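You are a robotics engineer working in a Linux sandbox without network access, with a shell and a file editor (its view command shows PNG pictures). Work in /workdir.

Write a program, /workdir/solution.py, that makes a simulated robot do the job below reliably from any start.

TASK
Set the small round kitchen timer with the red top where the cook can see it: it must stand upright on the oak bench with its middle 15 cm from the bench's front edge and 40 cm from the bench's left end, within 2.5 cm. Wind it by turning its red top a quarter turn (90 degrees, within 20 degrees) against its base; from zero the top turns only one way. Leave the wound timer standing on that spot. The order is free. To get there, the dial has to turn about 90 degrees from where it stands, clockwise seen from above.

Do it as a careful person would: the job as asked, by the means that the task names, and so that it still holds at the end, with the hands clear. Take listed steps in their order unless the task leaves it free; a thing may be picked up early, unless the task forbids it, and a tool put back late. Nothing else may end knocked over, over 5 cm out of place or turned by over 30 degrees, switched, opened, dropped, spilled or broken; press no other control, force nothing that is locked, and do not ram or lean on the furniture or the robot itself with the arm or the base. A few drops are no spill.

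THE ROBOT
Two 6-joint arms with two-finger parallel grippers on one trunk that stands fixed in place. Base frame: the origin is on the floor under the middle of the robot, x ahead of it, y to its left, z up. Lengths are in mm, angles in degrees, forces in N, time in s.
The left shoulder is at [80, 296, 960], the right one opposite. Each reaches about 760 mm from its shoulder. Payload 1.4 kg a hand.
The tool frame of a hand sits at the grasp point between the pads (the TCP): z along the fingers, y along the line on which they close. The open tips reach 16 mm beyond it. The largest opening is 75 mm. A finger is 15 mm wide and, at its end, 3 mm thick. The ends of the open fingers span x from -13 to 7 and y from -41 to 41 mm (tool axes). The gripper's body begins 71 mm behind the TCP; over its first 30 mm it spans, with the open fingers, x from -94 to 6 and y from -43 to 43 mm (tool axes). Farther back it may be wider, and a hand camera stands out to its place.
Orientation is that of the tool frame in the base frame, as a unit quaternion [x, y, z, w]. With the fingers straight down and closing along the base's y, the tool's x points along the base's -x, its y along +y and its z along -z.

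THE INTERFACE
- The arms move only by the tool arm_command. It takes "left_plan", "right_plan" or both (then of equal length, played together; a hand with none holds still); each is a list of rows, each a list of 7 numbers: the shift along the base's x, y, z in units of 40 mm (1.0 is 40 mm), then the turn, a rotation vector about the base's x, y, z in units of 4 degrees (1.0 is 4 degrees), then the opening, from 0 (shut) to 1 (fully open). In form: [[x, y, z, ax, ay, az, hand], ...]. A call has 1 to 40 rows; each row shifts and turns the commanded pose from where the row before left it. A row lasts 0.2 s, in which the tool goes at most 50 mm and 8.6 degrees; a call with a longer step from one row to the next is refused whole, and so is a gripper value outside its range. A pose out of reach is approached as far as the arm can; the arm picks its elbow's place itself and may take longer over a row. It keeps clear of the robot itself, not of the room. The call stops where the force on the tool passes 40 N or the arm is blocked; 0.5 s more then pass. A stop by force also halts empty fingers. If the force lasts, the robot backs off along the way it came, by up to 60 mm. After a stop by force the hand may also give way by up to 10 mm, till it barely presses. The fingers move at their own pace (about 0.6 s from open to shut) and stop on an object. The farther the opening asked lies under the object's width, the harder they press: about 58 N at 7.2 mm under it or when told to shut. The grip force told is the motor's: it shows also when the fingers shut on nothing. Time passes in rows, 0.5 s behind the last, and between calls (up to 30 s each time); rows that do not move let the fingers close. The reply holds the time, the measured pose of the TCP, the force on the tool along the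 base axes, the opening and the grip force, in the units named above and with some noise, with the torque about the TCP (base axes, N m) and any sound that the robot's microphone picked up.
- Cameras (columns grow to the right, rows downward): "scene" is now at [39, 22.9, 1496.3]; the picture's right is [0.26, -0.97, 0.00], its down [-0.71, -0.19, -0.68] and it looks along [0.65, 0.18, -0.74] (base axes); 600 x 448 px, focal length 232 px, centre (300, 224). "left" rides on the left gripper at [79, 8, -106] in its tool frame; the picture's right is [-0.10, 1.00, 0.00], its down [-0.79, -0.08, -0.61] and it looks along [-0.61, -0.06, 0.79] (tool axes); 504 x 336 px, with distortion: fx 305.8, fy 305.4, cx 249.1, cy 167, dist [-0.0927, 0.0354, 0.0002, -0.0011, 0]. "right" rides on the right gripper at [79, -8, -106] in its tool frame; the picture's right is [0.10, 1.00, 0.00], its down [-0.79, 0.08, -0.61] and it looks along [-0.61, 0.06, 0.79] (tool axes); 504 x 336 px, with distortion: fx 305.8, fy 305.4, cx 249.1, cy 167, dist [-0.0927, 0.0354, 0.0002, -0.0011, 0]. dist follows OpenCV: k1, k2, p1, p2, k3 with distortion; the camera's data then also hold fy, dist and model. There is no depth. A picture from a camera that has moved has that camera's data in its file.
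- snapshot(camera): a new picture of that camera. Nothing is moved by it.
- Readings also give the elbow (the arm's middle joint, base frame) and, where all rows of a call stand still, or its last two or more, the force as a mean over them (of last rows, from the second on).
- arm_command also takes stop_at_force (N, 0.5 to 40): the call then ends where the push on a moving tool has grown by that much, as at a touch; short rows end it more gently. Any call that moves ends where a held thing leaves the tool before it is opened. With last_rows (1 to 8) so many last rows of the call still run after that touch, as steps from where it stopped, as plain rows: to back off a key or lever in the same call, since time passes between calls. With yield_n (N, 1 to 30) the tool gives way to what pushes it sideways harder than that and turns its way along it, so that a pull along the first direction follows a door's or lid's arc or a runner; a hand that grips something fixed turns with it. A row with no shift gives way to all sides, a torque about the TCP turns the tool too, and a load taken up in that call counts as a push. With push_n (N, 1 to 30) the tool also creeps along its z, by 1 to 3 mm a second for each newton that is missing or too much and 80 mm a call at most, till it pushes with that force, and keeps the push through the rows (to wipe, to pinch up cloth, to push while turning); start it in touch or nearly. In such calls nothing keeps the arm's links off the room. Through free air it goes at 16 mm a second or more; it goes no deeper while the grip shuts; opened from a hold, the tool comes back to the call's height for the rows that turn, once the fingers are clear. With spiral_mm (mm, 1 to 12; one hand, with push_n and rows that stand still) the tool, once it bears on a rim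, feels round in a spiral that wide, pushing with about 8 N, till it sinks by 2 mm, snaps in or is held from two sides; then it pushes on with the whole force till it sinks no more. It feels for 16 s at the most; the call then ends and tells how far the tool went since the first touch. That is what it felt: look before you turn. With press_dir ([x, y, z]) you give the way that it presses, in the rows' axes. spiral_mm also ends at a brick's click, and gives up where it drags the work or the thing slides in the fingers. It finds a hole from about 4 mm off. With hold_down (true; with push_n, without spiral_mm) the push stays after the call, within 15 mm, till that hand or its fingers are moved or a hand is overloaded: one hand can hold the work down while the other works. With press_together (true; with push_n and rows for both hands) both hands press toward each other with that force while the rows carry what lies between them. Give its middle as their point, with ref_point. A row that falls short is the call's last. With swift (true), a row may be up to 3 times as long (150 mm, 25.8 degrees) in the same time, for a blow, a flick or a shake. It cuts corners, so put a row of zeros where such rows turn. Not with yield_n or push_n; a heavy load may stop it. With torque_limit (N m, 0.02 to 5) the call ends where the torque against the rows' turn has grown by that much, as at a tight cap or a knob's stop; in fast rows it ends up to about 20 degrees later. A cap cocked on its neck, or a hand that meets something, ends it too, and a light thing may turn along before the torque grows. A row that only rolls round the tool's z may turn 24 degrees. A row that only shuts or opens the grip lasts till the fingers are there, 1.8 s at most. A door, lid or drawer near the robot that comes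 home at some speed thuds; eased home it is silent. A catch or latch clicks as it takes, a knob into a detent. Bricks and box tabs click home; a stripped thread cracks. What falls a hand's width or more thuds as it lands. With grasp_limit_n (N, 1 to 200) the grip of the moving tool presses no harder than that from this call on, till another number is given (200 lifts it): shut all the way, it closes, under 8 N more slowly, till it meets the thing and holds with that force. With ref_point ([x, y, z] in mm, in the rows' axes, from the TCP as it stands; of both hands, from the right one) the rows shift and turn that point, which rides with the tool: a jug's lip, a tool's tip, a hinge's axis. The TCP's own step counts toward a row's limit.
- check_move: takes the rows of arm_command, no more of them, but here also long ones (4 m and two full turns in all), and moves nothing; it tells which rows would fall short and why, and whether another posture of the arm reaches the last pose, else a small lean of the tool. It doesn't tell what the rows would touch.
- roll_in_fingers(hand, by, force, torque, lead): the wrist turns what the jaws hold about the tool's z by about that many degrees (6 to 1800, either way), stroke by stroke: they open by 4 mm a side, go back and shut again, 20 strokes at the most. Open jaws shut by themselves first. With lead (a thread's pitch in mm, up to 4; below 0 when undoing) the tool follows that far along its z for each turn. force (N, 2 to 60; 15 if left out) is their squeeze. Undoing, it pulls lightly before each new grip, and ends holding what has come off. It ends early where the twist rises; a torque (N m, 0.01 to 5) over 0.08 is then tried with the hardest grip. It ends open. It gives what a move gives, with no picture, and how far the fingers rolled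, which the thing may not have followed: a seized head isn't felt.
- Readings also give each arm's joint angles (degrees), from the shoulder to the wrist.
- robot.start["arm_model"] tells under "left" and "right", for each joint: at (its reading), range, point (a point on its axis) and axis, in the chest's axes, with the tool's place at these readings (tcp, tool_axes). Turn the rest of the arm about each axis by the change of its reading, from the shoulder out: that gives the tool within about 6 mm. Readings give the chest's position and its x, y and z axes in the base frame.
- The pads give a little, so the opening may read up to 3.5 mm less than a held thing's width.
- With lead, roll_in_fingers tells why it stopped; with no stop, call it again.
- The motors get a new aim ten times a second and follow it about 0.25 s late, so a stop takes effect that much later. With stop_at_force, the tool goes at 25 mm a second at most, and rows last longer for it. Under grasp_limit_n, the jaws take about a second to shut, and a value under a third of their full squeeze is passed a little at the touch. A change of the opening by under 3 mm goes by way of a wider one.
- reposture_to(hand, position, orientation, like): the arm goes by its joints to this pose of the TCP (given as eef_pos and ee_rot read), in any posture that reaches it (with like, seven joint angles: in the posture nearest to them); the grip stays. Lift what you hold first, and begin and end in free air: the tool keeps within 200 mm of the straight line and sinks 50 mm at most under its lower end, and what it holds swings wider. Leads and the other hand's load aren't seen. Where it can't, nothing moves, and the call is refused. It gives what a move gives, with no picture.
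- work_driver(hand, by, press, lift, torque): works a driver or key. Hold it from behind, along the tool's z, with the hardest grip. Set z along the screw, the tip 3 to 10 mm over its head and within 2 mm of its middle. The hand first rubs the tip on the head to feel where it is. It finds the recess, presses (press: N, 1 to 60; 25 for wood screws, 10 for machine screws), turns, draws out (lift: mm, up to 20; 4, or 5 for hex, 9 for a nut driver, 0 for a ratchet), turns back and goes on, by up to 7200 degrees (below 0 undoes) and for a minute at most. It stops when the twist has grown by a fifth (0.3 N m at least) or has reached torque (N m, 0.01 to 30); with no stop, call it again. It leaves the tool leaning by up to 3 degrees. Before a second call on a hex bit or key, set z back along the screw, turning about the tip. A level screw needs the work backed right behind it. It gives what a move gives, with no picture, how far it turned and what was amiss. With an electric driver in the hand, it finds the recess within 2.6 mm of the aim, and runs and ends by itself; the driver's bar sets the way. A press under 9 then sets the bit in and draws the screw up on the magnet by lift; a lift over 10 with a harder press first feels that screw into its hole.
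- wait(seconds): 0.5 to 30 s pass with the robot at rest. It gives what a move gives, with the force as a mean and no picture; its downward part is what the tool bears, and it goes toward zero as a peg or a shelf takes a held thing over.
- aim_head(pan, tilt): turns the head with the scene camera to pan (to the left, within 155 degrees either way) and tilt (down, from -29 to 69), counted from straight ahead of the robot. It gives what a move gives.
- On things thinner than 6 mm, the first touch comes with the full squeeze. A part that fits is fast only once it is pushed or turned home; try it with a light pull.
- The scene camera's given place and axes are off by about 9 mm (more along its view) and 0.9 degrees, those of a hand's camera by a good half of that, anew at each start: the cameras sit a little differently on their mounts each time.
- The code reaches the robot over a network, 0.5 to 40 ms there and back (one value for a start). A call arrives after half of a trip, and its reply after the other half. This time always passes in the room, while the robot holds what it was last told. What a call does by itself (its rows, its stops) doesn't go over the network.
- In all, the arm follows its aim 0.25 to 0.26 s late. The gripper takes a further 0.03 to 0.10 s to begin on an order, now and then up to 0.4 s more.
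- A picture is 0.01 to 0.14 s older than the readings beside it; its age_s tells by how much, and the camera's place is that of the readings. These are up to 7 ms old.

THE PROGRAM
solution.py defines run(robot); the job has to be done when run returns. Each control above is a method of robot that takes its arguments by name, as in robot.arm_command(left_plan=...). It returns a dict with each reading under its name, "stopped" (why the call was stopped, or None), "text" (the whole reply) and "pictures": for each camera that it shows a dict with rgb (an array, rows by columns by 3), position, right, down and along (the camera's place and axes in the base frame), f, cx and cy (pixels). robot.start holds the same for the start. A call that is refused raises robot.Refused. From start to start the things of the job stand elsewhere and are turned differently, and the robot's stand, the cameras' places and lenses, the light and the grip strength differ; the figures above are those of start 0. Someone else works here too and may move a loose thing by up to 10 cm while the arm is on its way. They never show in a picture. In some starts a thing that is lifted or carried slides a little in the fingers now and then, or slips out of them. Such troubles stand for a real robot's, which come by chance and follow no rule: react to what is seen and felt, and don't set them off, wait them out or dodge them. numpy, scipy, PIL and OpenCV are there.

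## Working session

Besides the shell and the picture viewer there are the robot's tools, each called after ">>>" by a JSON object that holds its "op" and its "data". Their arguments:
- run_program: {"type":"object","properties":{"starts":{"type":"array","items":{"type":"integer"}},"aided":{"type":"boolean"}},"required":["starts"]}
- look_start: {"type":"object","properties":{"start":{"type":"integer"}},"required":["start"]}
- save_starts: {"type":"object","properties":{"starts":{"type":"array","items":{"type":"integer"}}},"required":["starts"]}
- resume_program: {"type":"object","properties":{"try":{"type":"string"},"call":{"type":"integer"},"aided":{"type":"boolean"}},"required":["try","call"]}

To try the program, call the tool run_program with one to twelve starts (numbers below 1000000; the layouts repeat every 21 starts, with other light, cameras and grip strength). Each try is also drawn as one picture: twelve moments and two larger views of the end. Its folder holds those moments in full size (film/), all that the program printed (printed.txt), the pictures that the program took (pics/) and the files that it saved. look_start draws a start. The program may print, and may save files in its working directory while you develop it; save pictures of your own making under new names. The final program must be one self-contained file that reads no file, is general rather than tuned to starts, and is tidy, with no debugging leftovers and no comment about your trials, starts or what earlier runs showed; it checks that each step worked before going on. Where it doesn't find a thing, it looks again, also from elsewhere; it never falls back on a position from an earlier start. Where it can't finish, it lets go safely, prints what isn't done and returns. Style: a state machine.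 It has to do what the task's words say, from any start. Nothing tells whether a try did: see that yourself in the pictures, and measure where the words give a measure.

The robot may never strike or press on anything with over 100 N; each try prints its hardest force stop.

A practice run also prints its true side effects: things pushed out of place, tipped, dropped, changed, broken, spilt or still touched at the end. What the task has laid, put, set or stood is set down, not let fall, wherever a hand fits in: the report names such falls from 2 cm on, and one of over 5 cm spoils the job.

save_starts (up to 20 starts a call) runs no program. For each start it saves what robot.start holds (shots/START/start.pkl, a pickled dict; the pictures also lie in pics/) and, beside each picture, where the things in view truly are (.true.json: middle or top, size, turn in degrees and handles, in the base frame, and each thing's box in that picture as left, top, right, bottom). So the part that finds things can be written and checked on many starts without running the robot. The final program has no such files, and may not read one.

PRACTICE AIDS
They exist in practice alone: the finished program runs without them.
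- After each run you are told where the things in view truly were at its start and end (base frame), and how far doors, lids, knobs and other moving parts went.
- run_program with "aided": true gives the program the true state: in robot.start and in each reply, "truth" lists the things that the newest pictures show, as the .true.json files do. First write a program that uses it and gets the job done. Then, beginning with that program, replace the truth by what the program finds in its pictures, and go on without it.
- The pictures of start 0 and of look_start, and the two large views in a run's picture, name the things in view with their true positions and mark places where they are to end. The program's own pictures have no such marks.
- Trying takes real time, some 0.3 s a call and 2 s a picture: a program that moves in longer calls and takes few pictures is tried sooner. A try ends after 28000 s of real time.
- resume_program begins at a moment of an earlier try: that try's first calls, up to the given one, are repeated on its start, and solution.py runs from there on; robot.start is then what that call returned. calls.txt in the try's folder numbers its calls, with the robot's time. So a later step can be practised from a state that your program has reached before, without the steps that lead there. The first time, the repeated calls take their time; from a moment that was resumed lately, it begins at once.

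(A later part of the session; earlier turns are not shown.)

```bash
            self._read(reply)
            if reply["stopped"]:
                self.aim, self.aim_axes = self.position, self.axes
                raise Trouble(f"the {self.side} arm was stopped: {reply['stopped']}")

    def move(self, position, axes=None, speed=180.0):
        """Aim along a straight line, easing in and out."""
        shift = position - self.aim
        turn = np.zeros(3) if axes is None else rotvec_between(self.aim_axes, axes)
        rows = max(1, int(np.ceil(np.pi / 2 * max(np.linalg.norm(shift) / (0.2 * speed), np.linalg.norm(turn) / 8.0))))
        shares = (1 - np.cos(np.linspace(0.0, np.pi, rows + 1)[1:])) / 2
        self.follow([(self.aim + s * shift, rotation(s * turn) @ self.aim_axes) for s in shares])

    def shift(self, by, speed=60.0):
        self.move(self.aim + by, speed=speed)

    def settle(self, position, tolerance):
        """Correct the aim until the hand reads position, within a tolerance along each base axis."""
        for _ in range(6):
            error = position - self.position
            if np.all(np.abs(error) <= tolerance):
                return
            self.shift(error)

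    def orbit(self, point, angle, rate=30.0):
        """Swing anticlockwise round the vertical through a point."""
        rows = max(1, int(np.ceil(abs(angle) / (0.2 * rate))))
        arm = self.position - point
        turns = [rotation(UP * angle * (row + 1) / rows) for row in range(rows)]
        self.follow([(self.aim + turn @ arm - arm, turn @ self.aim_axes) for turn in turns])

    def set_fingers(self, opening):
        self.opening = opening
        self.follow([(self.aim, self.aim_axes)] * 3)

    def picture(self):
        return View(self.robot.snapshot(camera=self.side)["pictures"][self.side])

    def view(self):
        return self.picture().remounted(self.camera_shift)

    def fingertips(self):
        return self.position + FINGERTIPS @ self.axes.T


# ----------------------------------------------------------------------------------------- the job

class Job:
    """The state machine: each state is a method that returns the next one, or None at the end."""

    def __init__(self, robot):
        self.robot = robot
        self.left, self.right = Hand(robot, "left"), Hand(robot, "right")
        self.camera_shifts = {hand.side: [camera_shift(View(robot.start["pictures"][hand.side]), hand.fingertips())]
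                              for hand in (self.left, self.right)}
        self.bench, self.space = Bench(), None
        self.levels = {}            # the bench's height as each hand has measured it
        self.hand, self.grip = None, None
        self.after_grip = None      # the state that follows a good grip
        self.timer = None           # its pose, in the working hand's readings once that has seen it
        self.spot = None            # where it is to stand, in the same readings
        self.pointer = None         # the side of the timer that its pointer is on, if known
        self.dial = 0.0             # how far it is wound
        self.on_spot = False
        self.troubles = self.grips = 0

    def run(self):
        state = self.clear_view
        try:
            while state:
                try:
                    state = state()
                except (Trouble, self.robot.Refused) as trouble:
                    print(f"{state.__name__}: {trouble}")
                    self.troubles += 1
                    if self.troubles > MAX_TROUBLES:
                        raise CannotFinish("too many steps went wrong") from trouble
                    state = self.recover
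        except CannotFinish as reason:
            self.give_up(reason)

    # States

    def clear_view(self):
        """Lift both hands over the bench's height and park them at the sides."""
        for hand in (self.left, self.right):
            if not hand.parked:
                hand.shift(UP * max(0.0, self.bench.level + 115.0 - hand.aim[2]), speed=150.0)
                self.park(hand)
        return self.survey_bench

    def survey_bench(self):
        """Find the bench's front edge and left end, from several head poses."""
        for offset in (0, 8, -8):
            for pan, tilt in SURVEY_VIEWS:
                self.bench.add_view(self.head_view(pan + offset, tilt))
            if self.bench.fit():
                return self.locate_timer
        raise CannotFinish("the bench's edges were not found")

    def locate_timer(self):
        """With the hands parked, see where the timer stands; finish, or choose what comes next."""
        if self.levels:
            self.bench.level = np.mean(list(self.levels.values()))
            if not self.bench.fit():
                return self.survey_bench
        for pan, tilt in SEARCH_VIEWS:
            view = self.bench.corrected(self.head_view(pan, tilt))
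            foot = timer_from_afar(view, self.bench.level)
            if foot is not None:
                break
        else:
            self.on_spot = False
            raise Trouble("no upright timer is in sight")
        self.timer, self.spot = TimerPose(foot, np.eye(3)), self.bench.spot
        self.space = FreeSpace(view, self.bench, foot)
        miss = flat_distance(foot, self.spot)
        self.on_spot = miss <= SPOT_TOLERANCE
        print(f"The timer stands {miss:.0f} mm from its spot and is wound by {self.dial:.0f} degrees.")
        if self.on_spot and self.wound and self.pointer is not None:
            print("Done.")
            return None
        return self.plan_fetch if miss > 60.0 else self.plan_visit

    def plan_fetch(self):
        """Choose the hand and grip that reach the timer with the most room."""
        def cost(hand, grip):
            crowding = max(0.0, 30.0 - self.space.clearance(self.timer.foot, grip))
            return crowding + 0.1 * abs(grip.heading - hand.bearing(self.timer.foot)) - 0.5 * grip.pitch

        options = []
        for hand in (self.right, self.left):
            for pitch in np.arange(40.0, 23.0, -2.0):
                camera_rise = (tool_axes(0.0, pitch) @ HAND_CAMERA)[2]
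                height = float(np.clip(28.0 - camera_rise, WHOLE_GRIP_HEIGHT, BAND_TOP + 2.0))
                grips = [Grip(hand.bearing(self.timer.foot) + swing, pitch, height) for swing in range(-50, 51, 5)]
                options += [(hand, grip) for grip in grips if self.possible(hand, grip, self.timer.foot)]
        if not options:
            raise Trouble("no hand can get at the timer")
        self.hand, self.grip = min(options, key=lambda option: cost(*option))
        self.after_grip = self.fetch
        return self.come_in

    def plan_visit(self):
        """The timer is at its spot or near it: the left hand takes over."""
        pitch, low, high = self.working_range()
        self.hand, self.grip = self.left, Grip((low + high) / 2, pitch, WHOLE_GRIP_HEIGHT)
        self.after_grip = None
        return self.come_in

    def come_in(self):
        """Bring the hand from its parking place to where its camera sees the timer."""
        hand, grip = self.hand, self.grip
        if hand.camera_shift is None:
            self.calibrate_camera(hand)
        standoff = min(150.0, (TRAVEL_HEIGHT - grip.height) / np.sin(np.radians(grip.pitch)))
        position, axes = grip.pose(self.timer, standoff)
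        hand.move(self.over_front_strip(position, grip.heading), axes)
        hand.move(position)
        from_afar = self.timer.foot
        self.watch_timer(leeway=25.0)
        self.spot = self.spot + self.timer.foot - from_afar if self.after_grip is None else self.spot
        hand.move(*grip.pose(self.timer, HOVER), speed=100.0)
        self.watch_timer()
        return self.close_in if self.after_grip else self.plan_work

    def plan_work(self):
        """From the hover, choose between winding, setting the timer right and leaving."""
        pitch, low, high = self.working_range()
        middle = (low + high) / 2
        misplaced = flat_distance(self.timer.foot, self.spot) > SPOT_TOLERANCE - (4.0 if self.wound else 6.0)
        if self.pointer is not None and self.wound and not misplaced:
            return self.leave
        turn = self.wanted_turn(middle)
        if misplaced or abs(turn) > 20.0:
            heading = np.clip(middle - turn / 2, low, high)
            self.grip, self.after_grip = Grip(heading, pitch, WHOLE_GRIP_HEIGHT), self.set_right
        else:
            heading = np.clip(middle - turn + (WIND_AIM - self.dial) / 2 + 3.0, low, high)
            self.grip, self.after_grip = Grip(heading, pitch, TOP_GRIP_HEIGHT), self.wind
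        self.hand.orbit(self.timer.foot, wrap(heading - self.hand_heading()), rate=40.0)
        self.hand.move(*self.grip.pose(self.timer, HOVER))
        self.watch_timer(leeway=20.0)
        return self.close_in

    def close_in(self):
        """Bring the open fingers round the timer by sight, and shut them."""
        hand, grip = self.hand, self.grip
        self.grips += 1
        if self.grips > MAX_GRIPS:
            raise CannotFinish("the timer has been taken too often")
        position, axes = grip.pose(self.timer, 35.0)
        hand.move(hand.aim + position - hand.position, axes, speed=70.0)
        self.watch_timer()
        hand.settle(grip.pose(self.timer, 35.0)[0], tolerance=[2.5, 2.5, 5.0])
        for _ in range(3):
            hand.settle(grip.pose(self.timer)[0], tolerance=2.0)
            self.watch_timer()
            if np.linalg.norm(grip.pose(self.timer)[0] - hand.position) < 4.0:
                break
        else:
            raise Trouble("the fingers did not come round the timer")
        self.levels[hand.side] = self.timer.foot[2]
        hand.set_fingers(0.0)
        if not hand.holding:
            raise Trouble(f"the fingers shut to {hand.gap:.0f} mm, not on the timer")
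        return self.after_grip

    def fetch(self):
        """Carry the timer out from among the other things, and to its spot or as near as the arm gets."""
        hand, grip = self.hand, self.grip
        foot = self.spot.copy()
        toward_arm = self.bench.rightward * (1.0 if hand is self.right else -1.0)
        for _ in range(30):
            if self.possible(hand, replace(grip, heading=hand.bearing(foot)), foot):
                break
            foot += 10.0 * toward_arm
        else:
            raise Trouble("there is no room to set the timer down")
        way_out = max(0.0, self.bench.depth(self.timer.foot) - FROM_FRONT) / (direction(grip.heading) @ self.bench.inward)
        self.carry([(self.timer.foot - min(way_out, 260.0) * direction(grip.heading), grip.heading),
                    (foot, hand.bearing(foot))])
        return self.leave

    def set_right(self):
        """Lift the timer a little and set it on its spot, with the pointer turned toward the robot."""
        _, low, high = self.working_range()
        self.carry([(self.spot, np.clip(self.grip.heading + self.wanted_turn((low + high) / 2), low, high))])
        return self.step_back

    def wind(self):
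        """Press the timer lightly on the bench and turn its top in steps, reading the scale after each."""
        hand = self.hand
        _, low, high = self.working_range()
        if not self.watch_timer():
            raise Trouble("the pointer is not to be seen")
        pressed = 6.0
        hand.shift(-UP * pressed)
        for _ in range(12):
            heading = self.hand_heading()
            turn = np.clip(np.clip(WIND_AIM - self.dial, -24.0, 24.0), heading - high - 5.0, heading - low + 5.0)
            if abs(turn) < 2.5:
                break
            before = self.dial
            hand.orbit(self.timer.foot, -turn, rate=20.0)
            self.dial += turn / 2
            if not self.watch_timer(leeway=15.0):
                self.dial += turn / 2
                break
            if abs(turn) > 8.0 and (self.dial - before) / turn < 0.6 and pressed < 20.0:
                pressed += 4.0
                hand.shift(-UP * 4.0)
        hand.set_fingers(1.0)
        return self.step_back

    def step_back(self):
        """Draw the open fingers off the timer and see how it stands."""
        self.back_off(self.hand, HOVER)
        self.watch_timer(leeway=20.0)
        return self.plan_work

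    def leave(self):
        self.withdraw(self.hand)
        return self.locate_timer

    def recover(self):
        """Let go safely and clear the bench, to start again from what can be seen."""
        self.pointer = None
        if self.bench.corner is None:
            return self.clear_view
        for hand in (self.left, self.right):
            self.let_go(hand)
            self.withdraw(hand)
        return self.locate_timer

    def give_up(self, reason):
        for hand in (self.left, self.right) if self.bench.corner is not None else ():
            for step in (self.let_go, self.withdraw):
                try:
                    step(hand)
                except (Trouble, self.robot.Refused) as trouble:
                    print(f"{step.__name__}: {trouble}")
        print(f"Not finished: {reason}.")
        if not self.on_spot:
            print("The timer is not known to stand on its spot.")
        if not self.wound:
            print(f"The timer is not wound by a quarter turn; it was last read at {self.dial:.0f} degrees.")

    # Looking

    def head_view(self, pan, tilt):
        self.robot.aim_head(pan=pan, tilt=tilt)
        return View(self.robot.snapshot(camera="scene")["pictures"]["scene"])

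    def calibrate_camera(self, hand):
        """Find how the hand's camera sits, from two pictures of the fingertips that agree."""
        shifts = self.camera_shifts[hand.side]
        for sideways in (0.0, 50.0, -50.0, 100.0):
            position = np.array([0.0, hand.shoulder[1] + sideways, self.bench.level + 110.0])
            position -= self.bench.inward * (self.bench.depth(position) + 10.0)
            hand.move(position, tool_axes(0.0, 75.0))
            shift = camera_shift(hand.picture(), hand.fingertips())
            if shift is not None and any(other is not None and np.linalg.norm(shift - other) < 2.0 for other in shifts):
                hand.camera_shift = shift
                return
            shifts.append(shift)
        raise Trouble(f"the {hand.side} camera does not show the fingertips clearly")

    def watch_timer(self, leeway=10.0):
        """See that the timer stands where it should, and note its pose. True if the scale was read."""
        view = self.hand.view()
        pose = timer_close_up(view, self.timer.foot)
        if pose is None or pose.tilt > 15.0:
            raise Trouble("the hand's camera shows no upright timer")
        if flat_distance(pose.foot, self.timer.foot) > leeway:
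            raise Trouble(f"the timer is {flat_distance(pose.foot, self.timer.foot):.0f} mm from where it was")
        self.timer = pose
        if np.linalg.norm(pose.foot - view.position) > 240.0:
            return False
        reading = read_scale(view, pose)
        if reading is not None:
            self.pointer = reading[0]
            self.dial += wrap(reading[1] - self.dial, NUMBER_PITCH)
        return reading is not None

    # Planning

    @property
    def wound(self):
        return WIND_RANGE[0] <= self.dial <= WIND_RANGE[1]

    def hand_heading(self):
        return wrap(heading_of(self.hand.axes[:, 1]) - 90.0)

    def possible(self, hand, grip, foot):
        reach = hand.spare_reach(*grip.pose(TimerPose(foot, np.eye(3))))
        return reach >= 8.0 and self.space.clearance(foot, grip) >= 6.0

    def working_range(self):
        """The pitch, and the least and greatest heading, at which the left hand can work round the timer."""
        bearing = self.left.bearing(self.spot)
        for swing in np.arange(SWING, 0.0, -10.0):
            for pitch in (55.0, 50.0, 45.0):
                if all(self.possible(self.left, Grip(heading, pitch, TOP_GRIP_HEIGHT), foot)
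                       for heading in bearing + np.linspace(-swing, swing, 5) for foot in (self.spot, self.timer.foot)):
                    return pitch, bearing - swing, bearing + swing
        raise Trouble("the left hand has no room to work at the spot")

    def wanted_turn(self, heading):
        """The turn that makes the pointer face a hand of this heading; a half turn while it is hidden."""
        return 180.0 if self.pointer is None else wrap(heading + 180.0 - self.pointer)

    def over_front_strip(self, position, heading):
        """The point at travel height, back along heading from position, that is over the bench's free front."""
        ahead = direction(heading)
        back = np.clip((self.bench.depth(position) - 120.0) / max(0.5, ahead @ self.bench.inward), 0.0, 250.0)
        return np.append((position - back * ahead)[:2], self.bench.level + TRAVEL_HEIGHT)

    # Moving

    def carry(self, route):
        """Take the held timer low over the bench through (foot, heading) pairs, and set it down at the last."""
        hand = self.hand
        level, start_axes = self.timer.foot[2], hand.aim_axes
        self.on_spot = False
        foot_in_tool = hand.axes.T @ (self.timer.foot - hand.position)
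        lift = CARRY_HEIGHT
        for foot, heading in [(self.timer.foot, self.grip.heading)] + route:
            axes = rotation(UP * (heading - self.grip.heading)) @ start_axes
            resting = np.append(foot[:2], level) - axes @ foot_in_tool
            hand.move(resting + lift * UP, axes, speed=120.0)
            for _ in range(3):
                if hand.holding and hand.position[2] - resting[2] < 7.0:
                    lift += 5.0
                    hand.shift(5.0 * UP)
            if not hand.holding:
                raise Trouble("the timer has slipped out of the fingers")
        if self.pointer is not None:
            self.pointer += heading - self.grip.heading
        self.timer = TimerPose(hand.position + hand.axes @ foot_in_tool, self.timer.lean)
        self.watch_timer(leeway=25.0)
        hand.shift((foot - self.timer.foot) * [1, 1, 0])
        self.set_down(hand, hand.position[2] - (self.timer.foot[2] - level))
        self.timer = TimerPose(np.append(foot[:2], level), self.timer.lean)

    def set_down(self, hand, resting_height):
        """Lower the held timer until the bench stops it, and open the fingers."""
        hand.shift(UP * min(0.0, resting_height - hand.aim[2]), speed=40.0)
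        for _ in range(10):
            before = hand.position[2]
            hand.shift(-4.0 * UP)
            if before - hand.position[2] < 1.2 and hand.aim[2] < hand.position[2] - 8.0:
                break
        hand.shift(4.0 * UP)
        hand.set_fingers(1.0)

    def let_go(self, hand):
        if hand.holding:
            self.set_down(hand, self.levels.get(hand.side, self.bench.level) + self.grip.height)
        elif hand.opening < 1.0:
            hand.set_fingers(1.0)

    def back_off(self, hand, distance):
        """Draw the hand back along its fingers, taking up the arm's sag."""
        hand.move(hand.position - distance * hand.axes[:, 2] + 6.0 * UP, speed=100.0)

    def withdraw(self, hand):
        """Back out the way the hand came in, and park it."""
        if hand.parked:
            return
        below_travel = self.bench.level + TRAVEL_HEIGHT - hand.position[2]
        if below_travel > 30.0:
            self.back_off(hand, min(HOVER + 20.0, below_travel))
        hand.move(self.over_front_strip(hand.position, wrap(heading_of(hand.axes[:, 1]) - 90.0)))
        self.park(hand)

    def park(self, hand):
        heading = np.sign(hand.shoulder[1]) * 60.0
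        position = hand.shoulder + 260.0 * direction(heading)
        hand.move(np.append(position[:2], self.bench.level + TRAVEL_HEIGHT + 10.0), tool_axes(heading, 70.0))
        hand.parked = True


def run(robot):
    Job(robot).run()
E
cat > dev_solution.py <<'E'
import sys, time, pickle, traceback; sys.path.insert(0,'/workdir')
import numpy as np
import job
np.set_printoptions(precision=1,suppress=True,linewidth=220)
def tt(r):
    d={x['name']:x for x in r.get('truth',[])}; t=d.get('kitchen timer',{})
    return f"T {t.get('centre')} yaw {t.get('yaw')} tilt {t.get('tilt')} dial {d.get('dial',{}).get('now')}"
class Wrap:
    def __init__(s,r): s.r=r; s.start=r.start; s.Refused=r.Refused; s.n=0; s.last=r.start; s.log=[]
    def __getattr__(s,k):
        def f(**kw):
            r=getattr(s.r,k)(**kw); s.n+=1; s.last=r
            s.log.append((s.n,k,{a:b for a,b in r.items() if a!='pictures'}))
            if k=='arm_command':
                h=J.left if 'left_plan' in kw else J.right; n=h.side
                extra=[l for l in r['text'].split('\n') if not l.startswith(('t:','left_','right_','chest','head','left joints','right joints'))]
                print(f"  #{s.n} {r['t']:.1f} {n[0]} rows {len(kw[n+'_plan'])} aim",h.aim,'err',np.array(r[n+'_eef_pos'])-h.aim,'F',r[n+'_wrist_force'],'gap',r[n+'_finger_gap'],tt(r),r['stopped'] or '',extra or '')
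            return r
        return f
def run(robot):
    global J
    sys.stdout=open('log.txt','w',buffering=1)
    W=Wrap(robot); J=job.Job(W)
    for name in 'clear_view survey_bench locate_timer plan_fetch plan_visit come_in plan_work close_in fetch set_right wind step_back leave recover'.split():
        def mk(f,name):
            def g():
                print('STATE',name,J.grip,J.hand and J.hand.side); r=f()
                if name=='locate_timer': print('  LOC',J.timer.foot,'spot',J.spot,'mount',J.bench.mount,len(J.bench.sightings),tt(W.last))
                return r
            g.__name__=name; return g
        setattr(J,name,mk(getattr(J,name),name))
    wt=J.watch_timer
    def w(**kw):
        r=wt(**kw); h=J.hand
        print(f'  #{W.n} SEE',J.timer.foot,'lean',job.Rotation.from_matrix(J.timer.lean).as_rotvec(degrees=True)[:2],'tool',h.axes.T@(J.timer.place(J.grip.height*job.UP)-h.position),'read',r,'ptr',J.pointer and round(job.wrap(J.pointer)),'dial %.1f'%J.dial,tt(W.last))
        return r
    J.watch_timer=w
    try: J.run()
    except Exception: print(traceback.format_exc())
    print('shifts',J.camera_shifts,J.left.camera_shift,J.right.camera_shift,J.levels)
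    pickle.dump(W.log,open('log.pkl','wb'))
E
cp dev_solution.py solution.py; python3 -c "import job"
```

```text
(no output)
```

>>> {"op": "run_program", "data": {"starts": [0], "aided": true}}

```text
start 0: the program ran to its end; ended at 229 s after 150 calls; force stops 0; side effects: none; picture: runs/007_start0/film.png
truly, at the start (base frame, mm): kitchen timer middle [646.0, -139.0, 921.0], turned -91.0 degrees; oak bench middle [720.0, -370.0, 887.0], turned -90.0 degrees; dial middle [646.0, -139.0, 952.0], turned to 0.0 degrees (shut 0.0, open 355.0); top drawer middle [567.0, -350.0, 779.0], slid to 0.0 (shut 0.0, open 475.0); second drawer middle [567.0, -350.0, 635.0], slid to 0.0 (shut 0.0, open 475.0); bench cupboard door middle [369.0, 237.0, 510.0], turned to 0.0 degrees (shut 0.0, open 108.0); kettle switch middle [673.0, 303.0, 942.0], turned to 0.0 degrees (shut 0.0, open 14.0); toaster browning dial middle [652.0, 50.0, 942.0], turned to 100.0 degrees (shut 0.0, open 250.0)
truly, at the end (base frame, mm): kitchen timer middle [719.0, -85.0, 921.0], turned -92.0 degrees; oak bench middle [720.0, -370.0, 887.0], turned -90.0 degrees; dial middle [719.0, -85.0, 952.0], turned to 0.0 degrees (shut 0.0, open 355.0); dishwasher power button middle [362.0, -855.0, 771.0], slid to -0.0 (shut 0.0, open 2.0)
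truly, parts that move: dial turns from 0 (shut) to 355 (open) degrees: 0 at the start, 0 to 0 on the way, 0 at the end; top drawer slides from 0 (shut) to 475 (open) mm: 0 at the start, 0 to 0 on the way, 0 at the end; second drawer slides from 0 (shut) to 475 (open) mm: 0 at the start, 0 to 0 on the way, 0 at the end; bench cupboard door turns from 0 (shut) to 108 (open) degrees: 0 at the start, 0 to 0 on the way, 0 at the end; kettle switch turns from 0 (shut) to 14 (open) degrees: 0 at the start, 0 to 0 on the way, 0 at the end; toaster browning dial turns from 0 (shut) to 250 (open) degrees: 100 at the start, 100 to 100 on the way, 100 at the end; pepper mill head turns from 0 (shut) to 360 (open) degrees: -0 at the start, -0 to -0 on the way, -0 at the end; kitchen scale tare button slides from 0 (shut) to 2 (open) mm: -0 at the start, -0 to -0 on the way, -0 at the end
```

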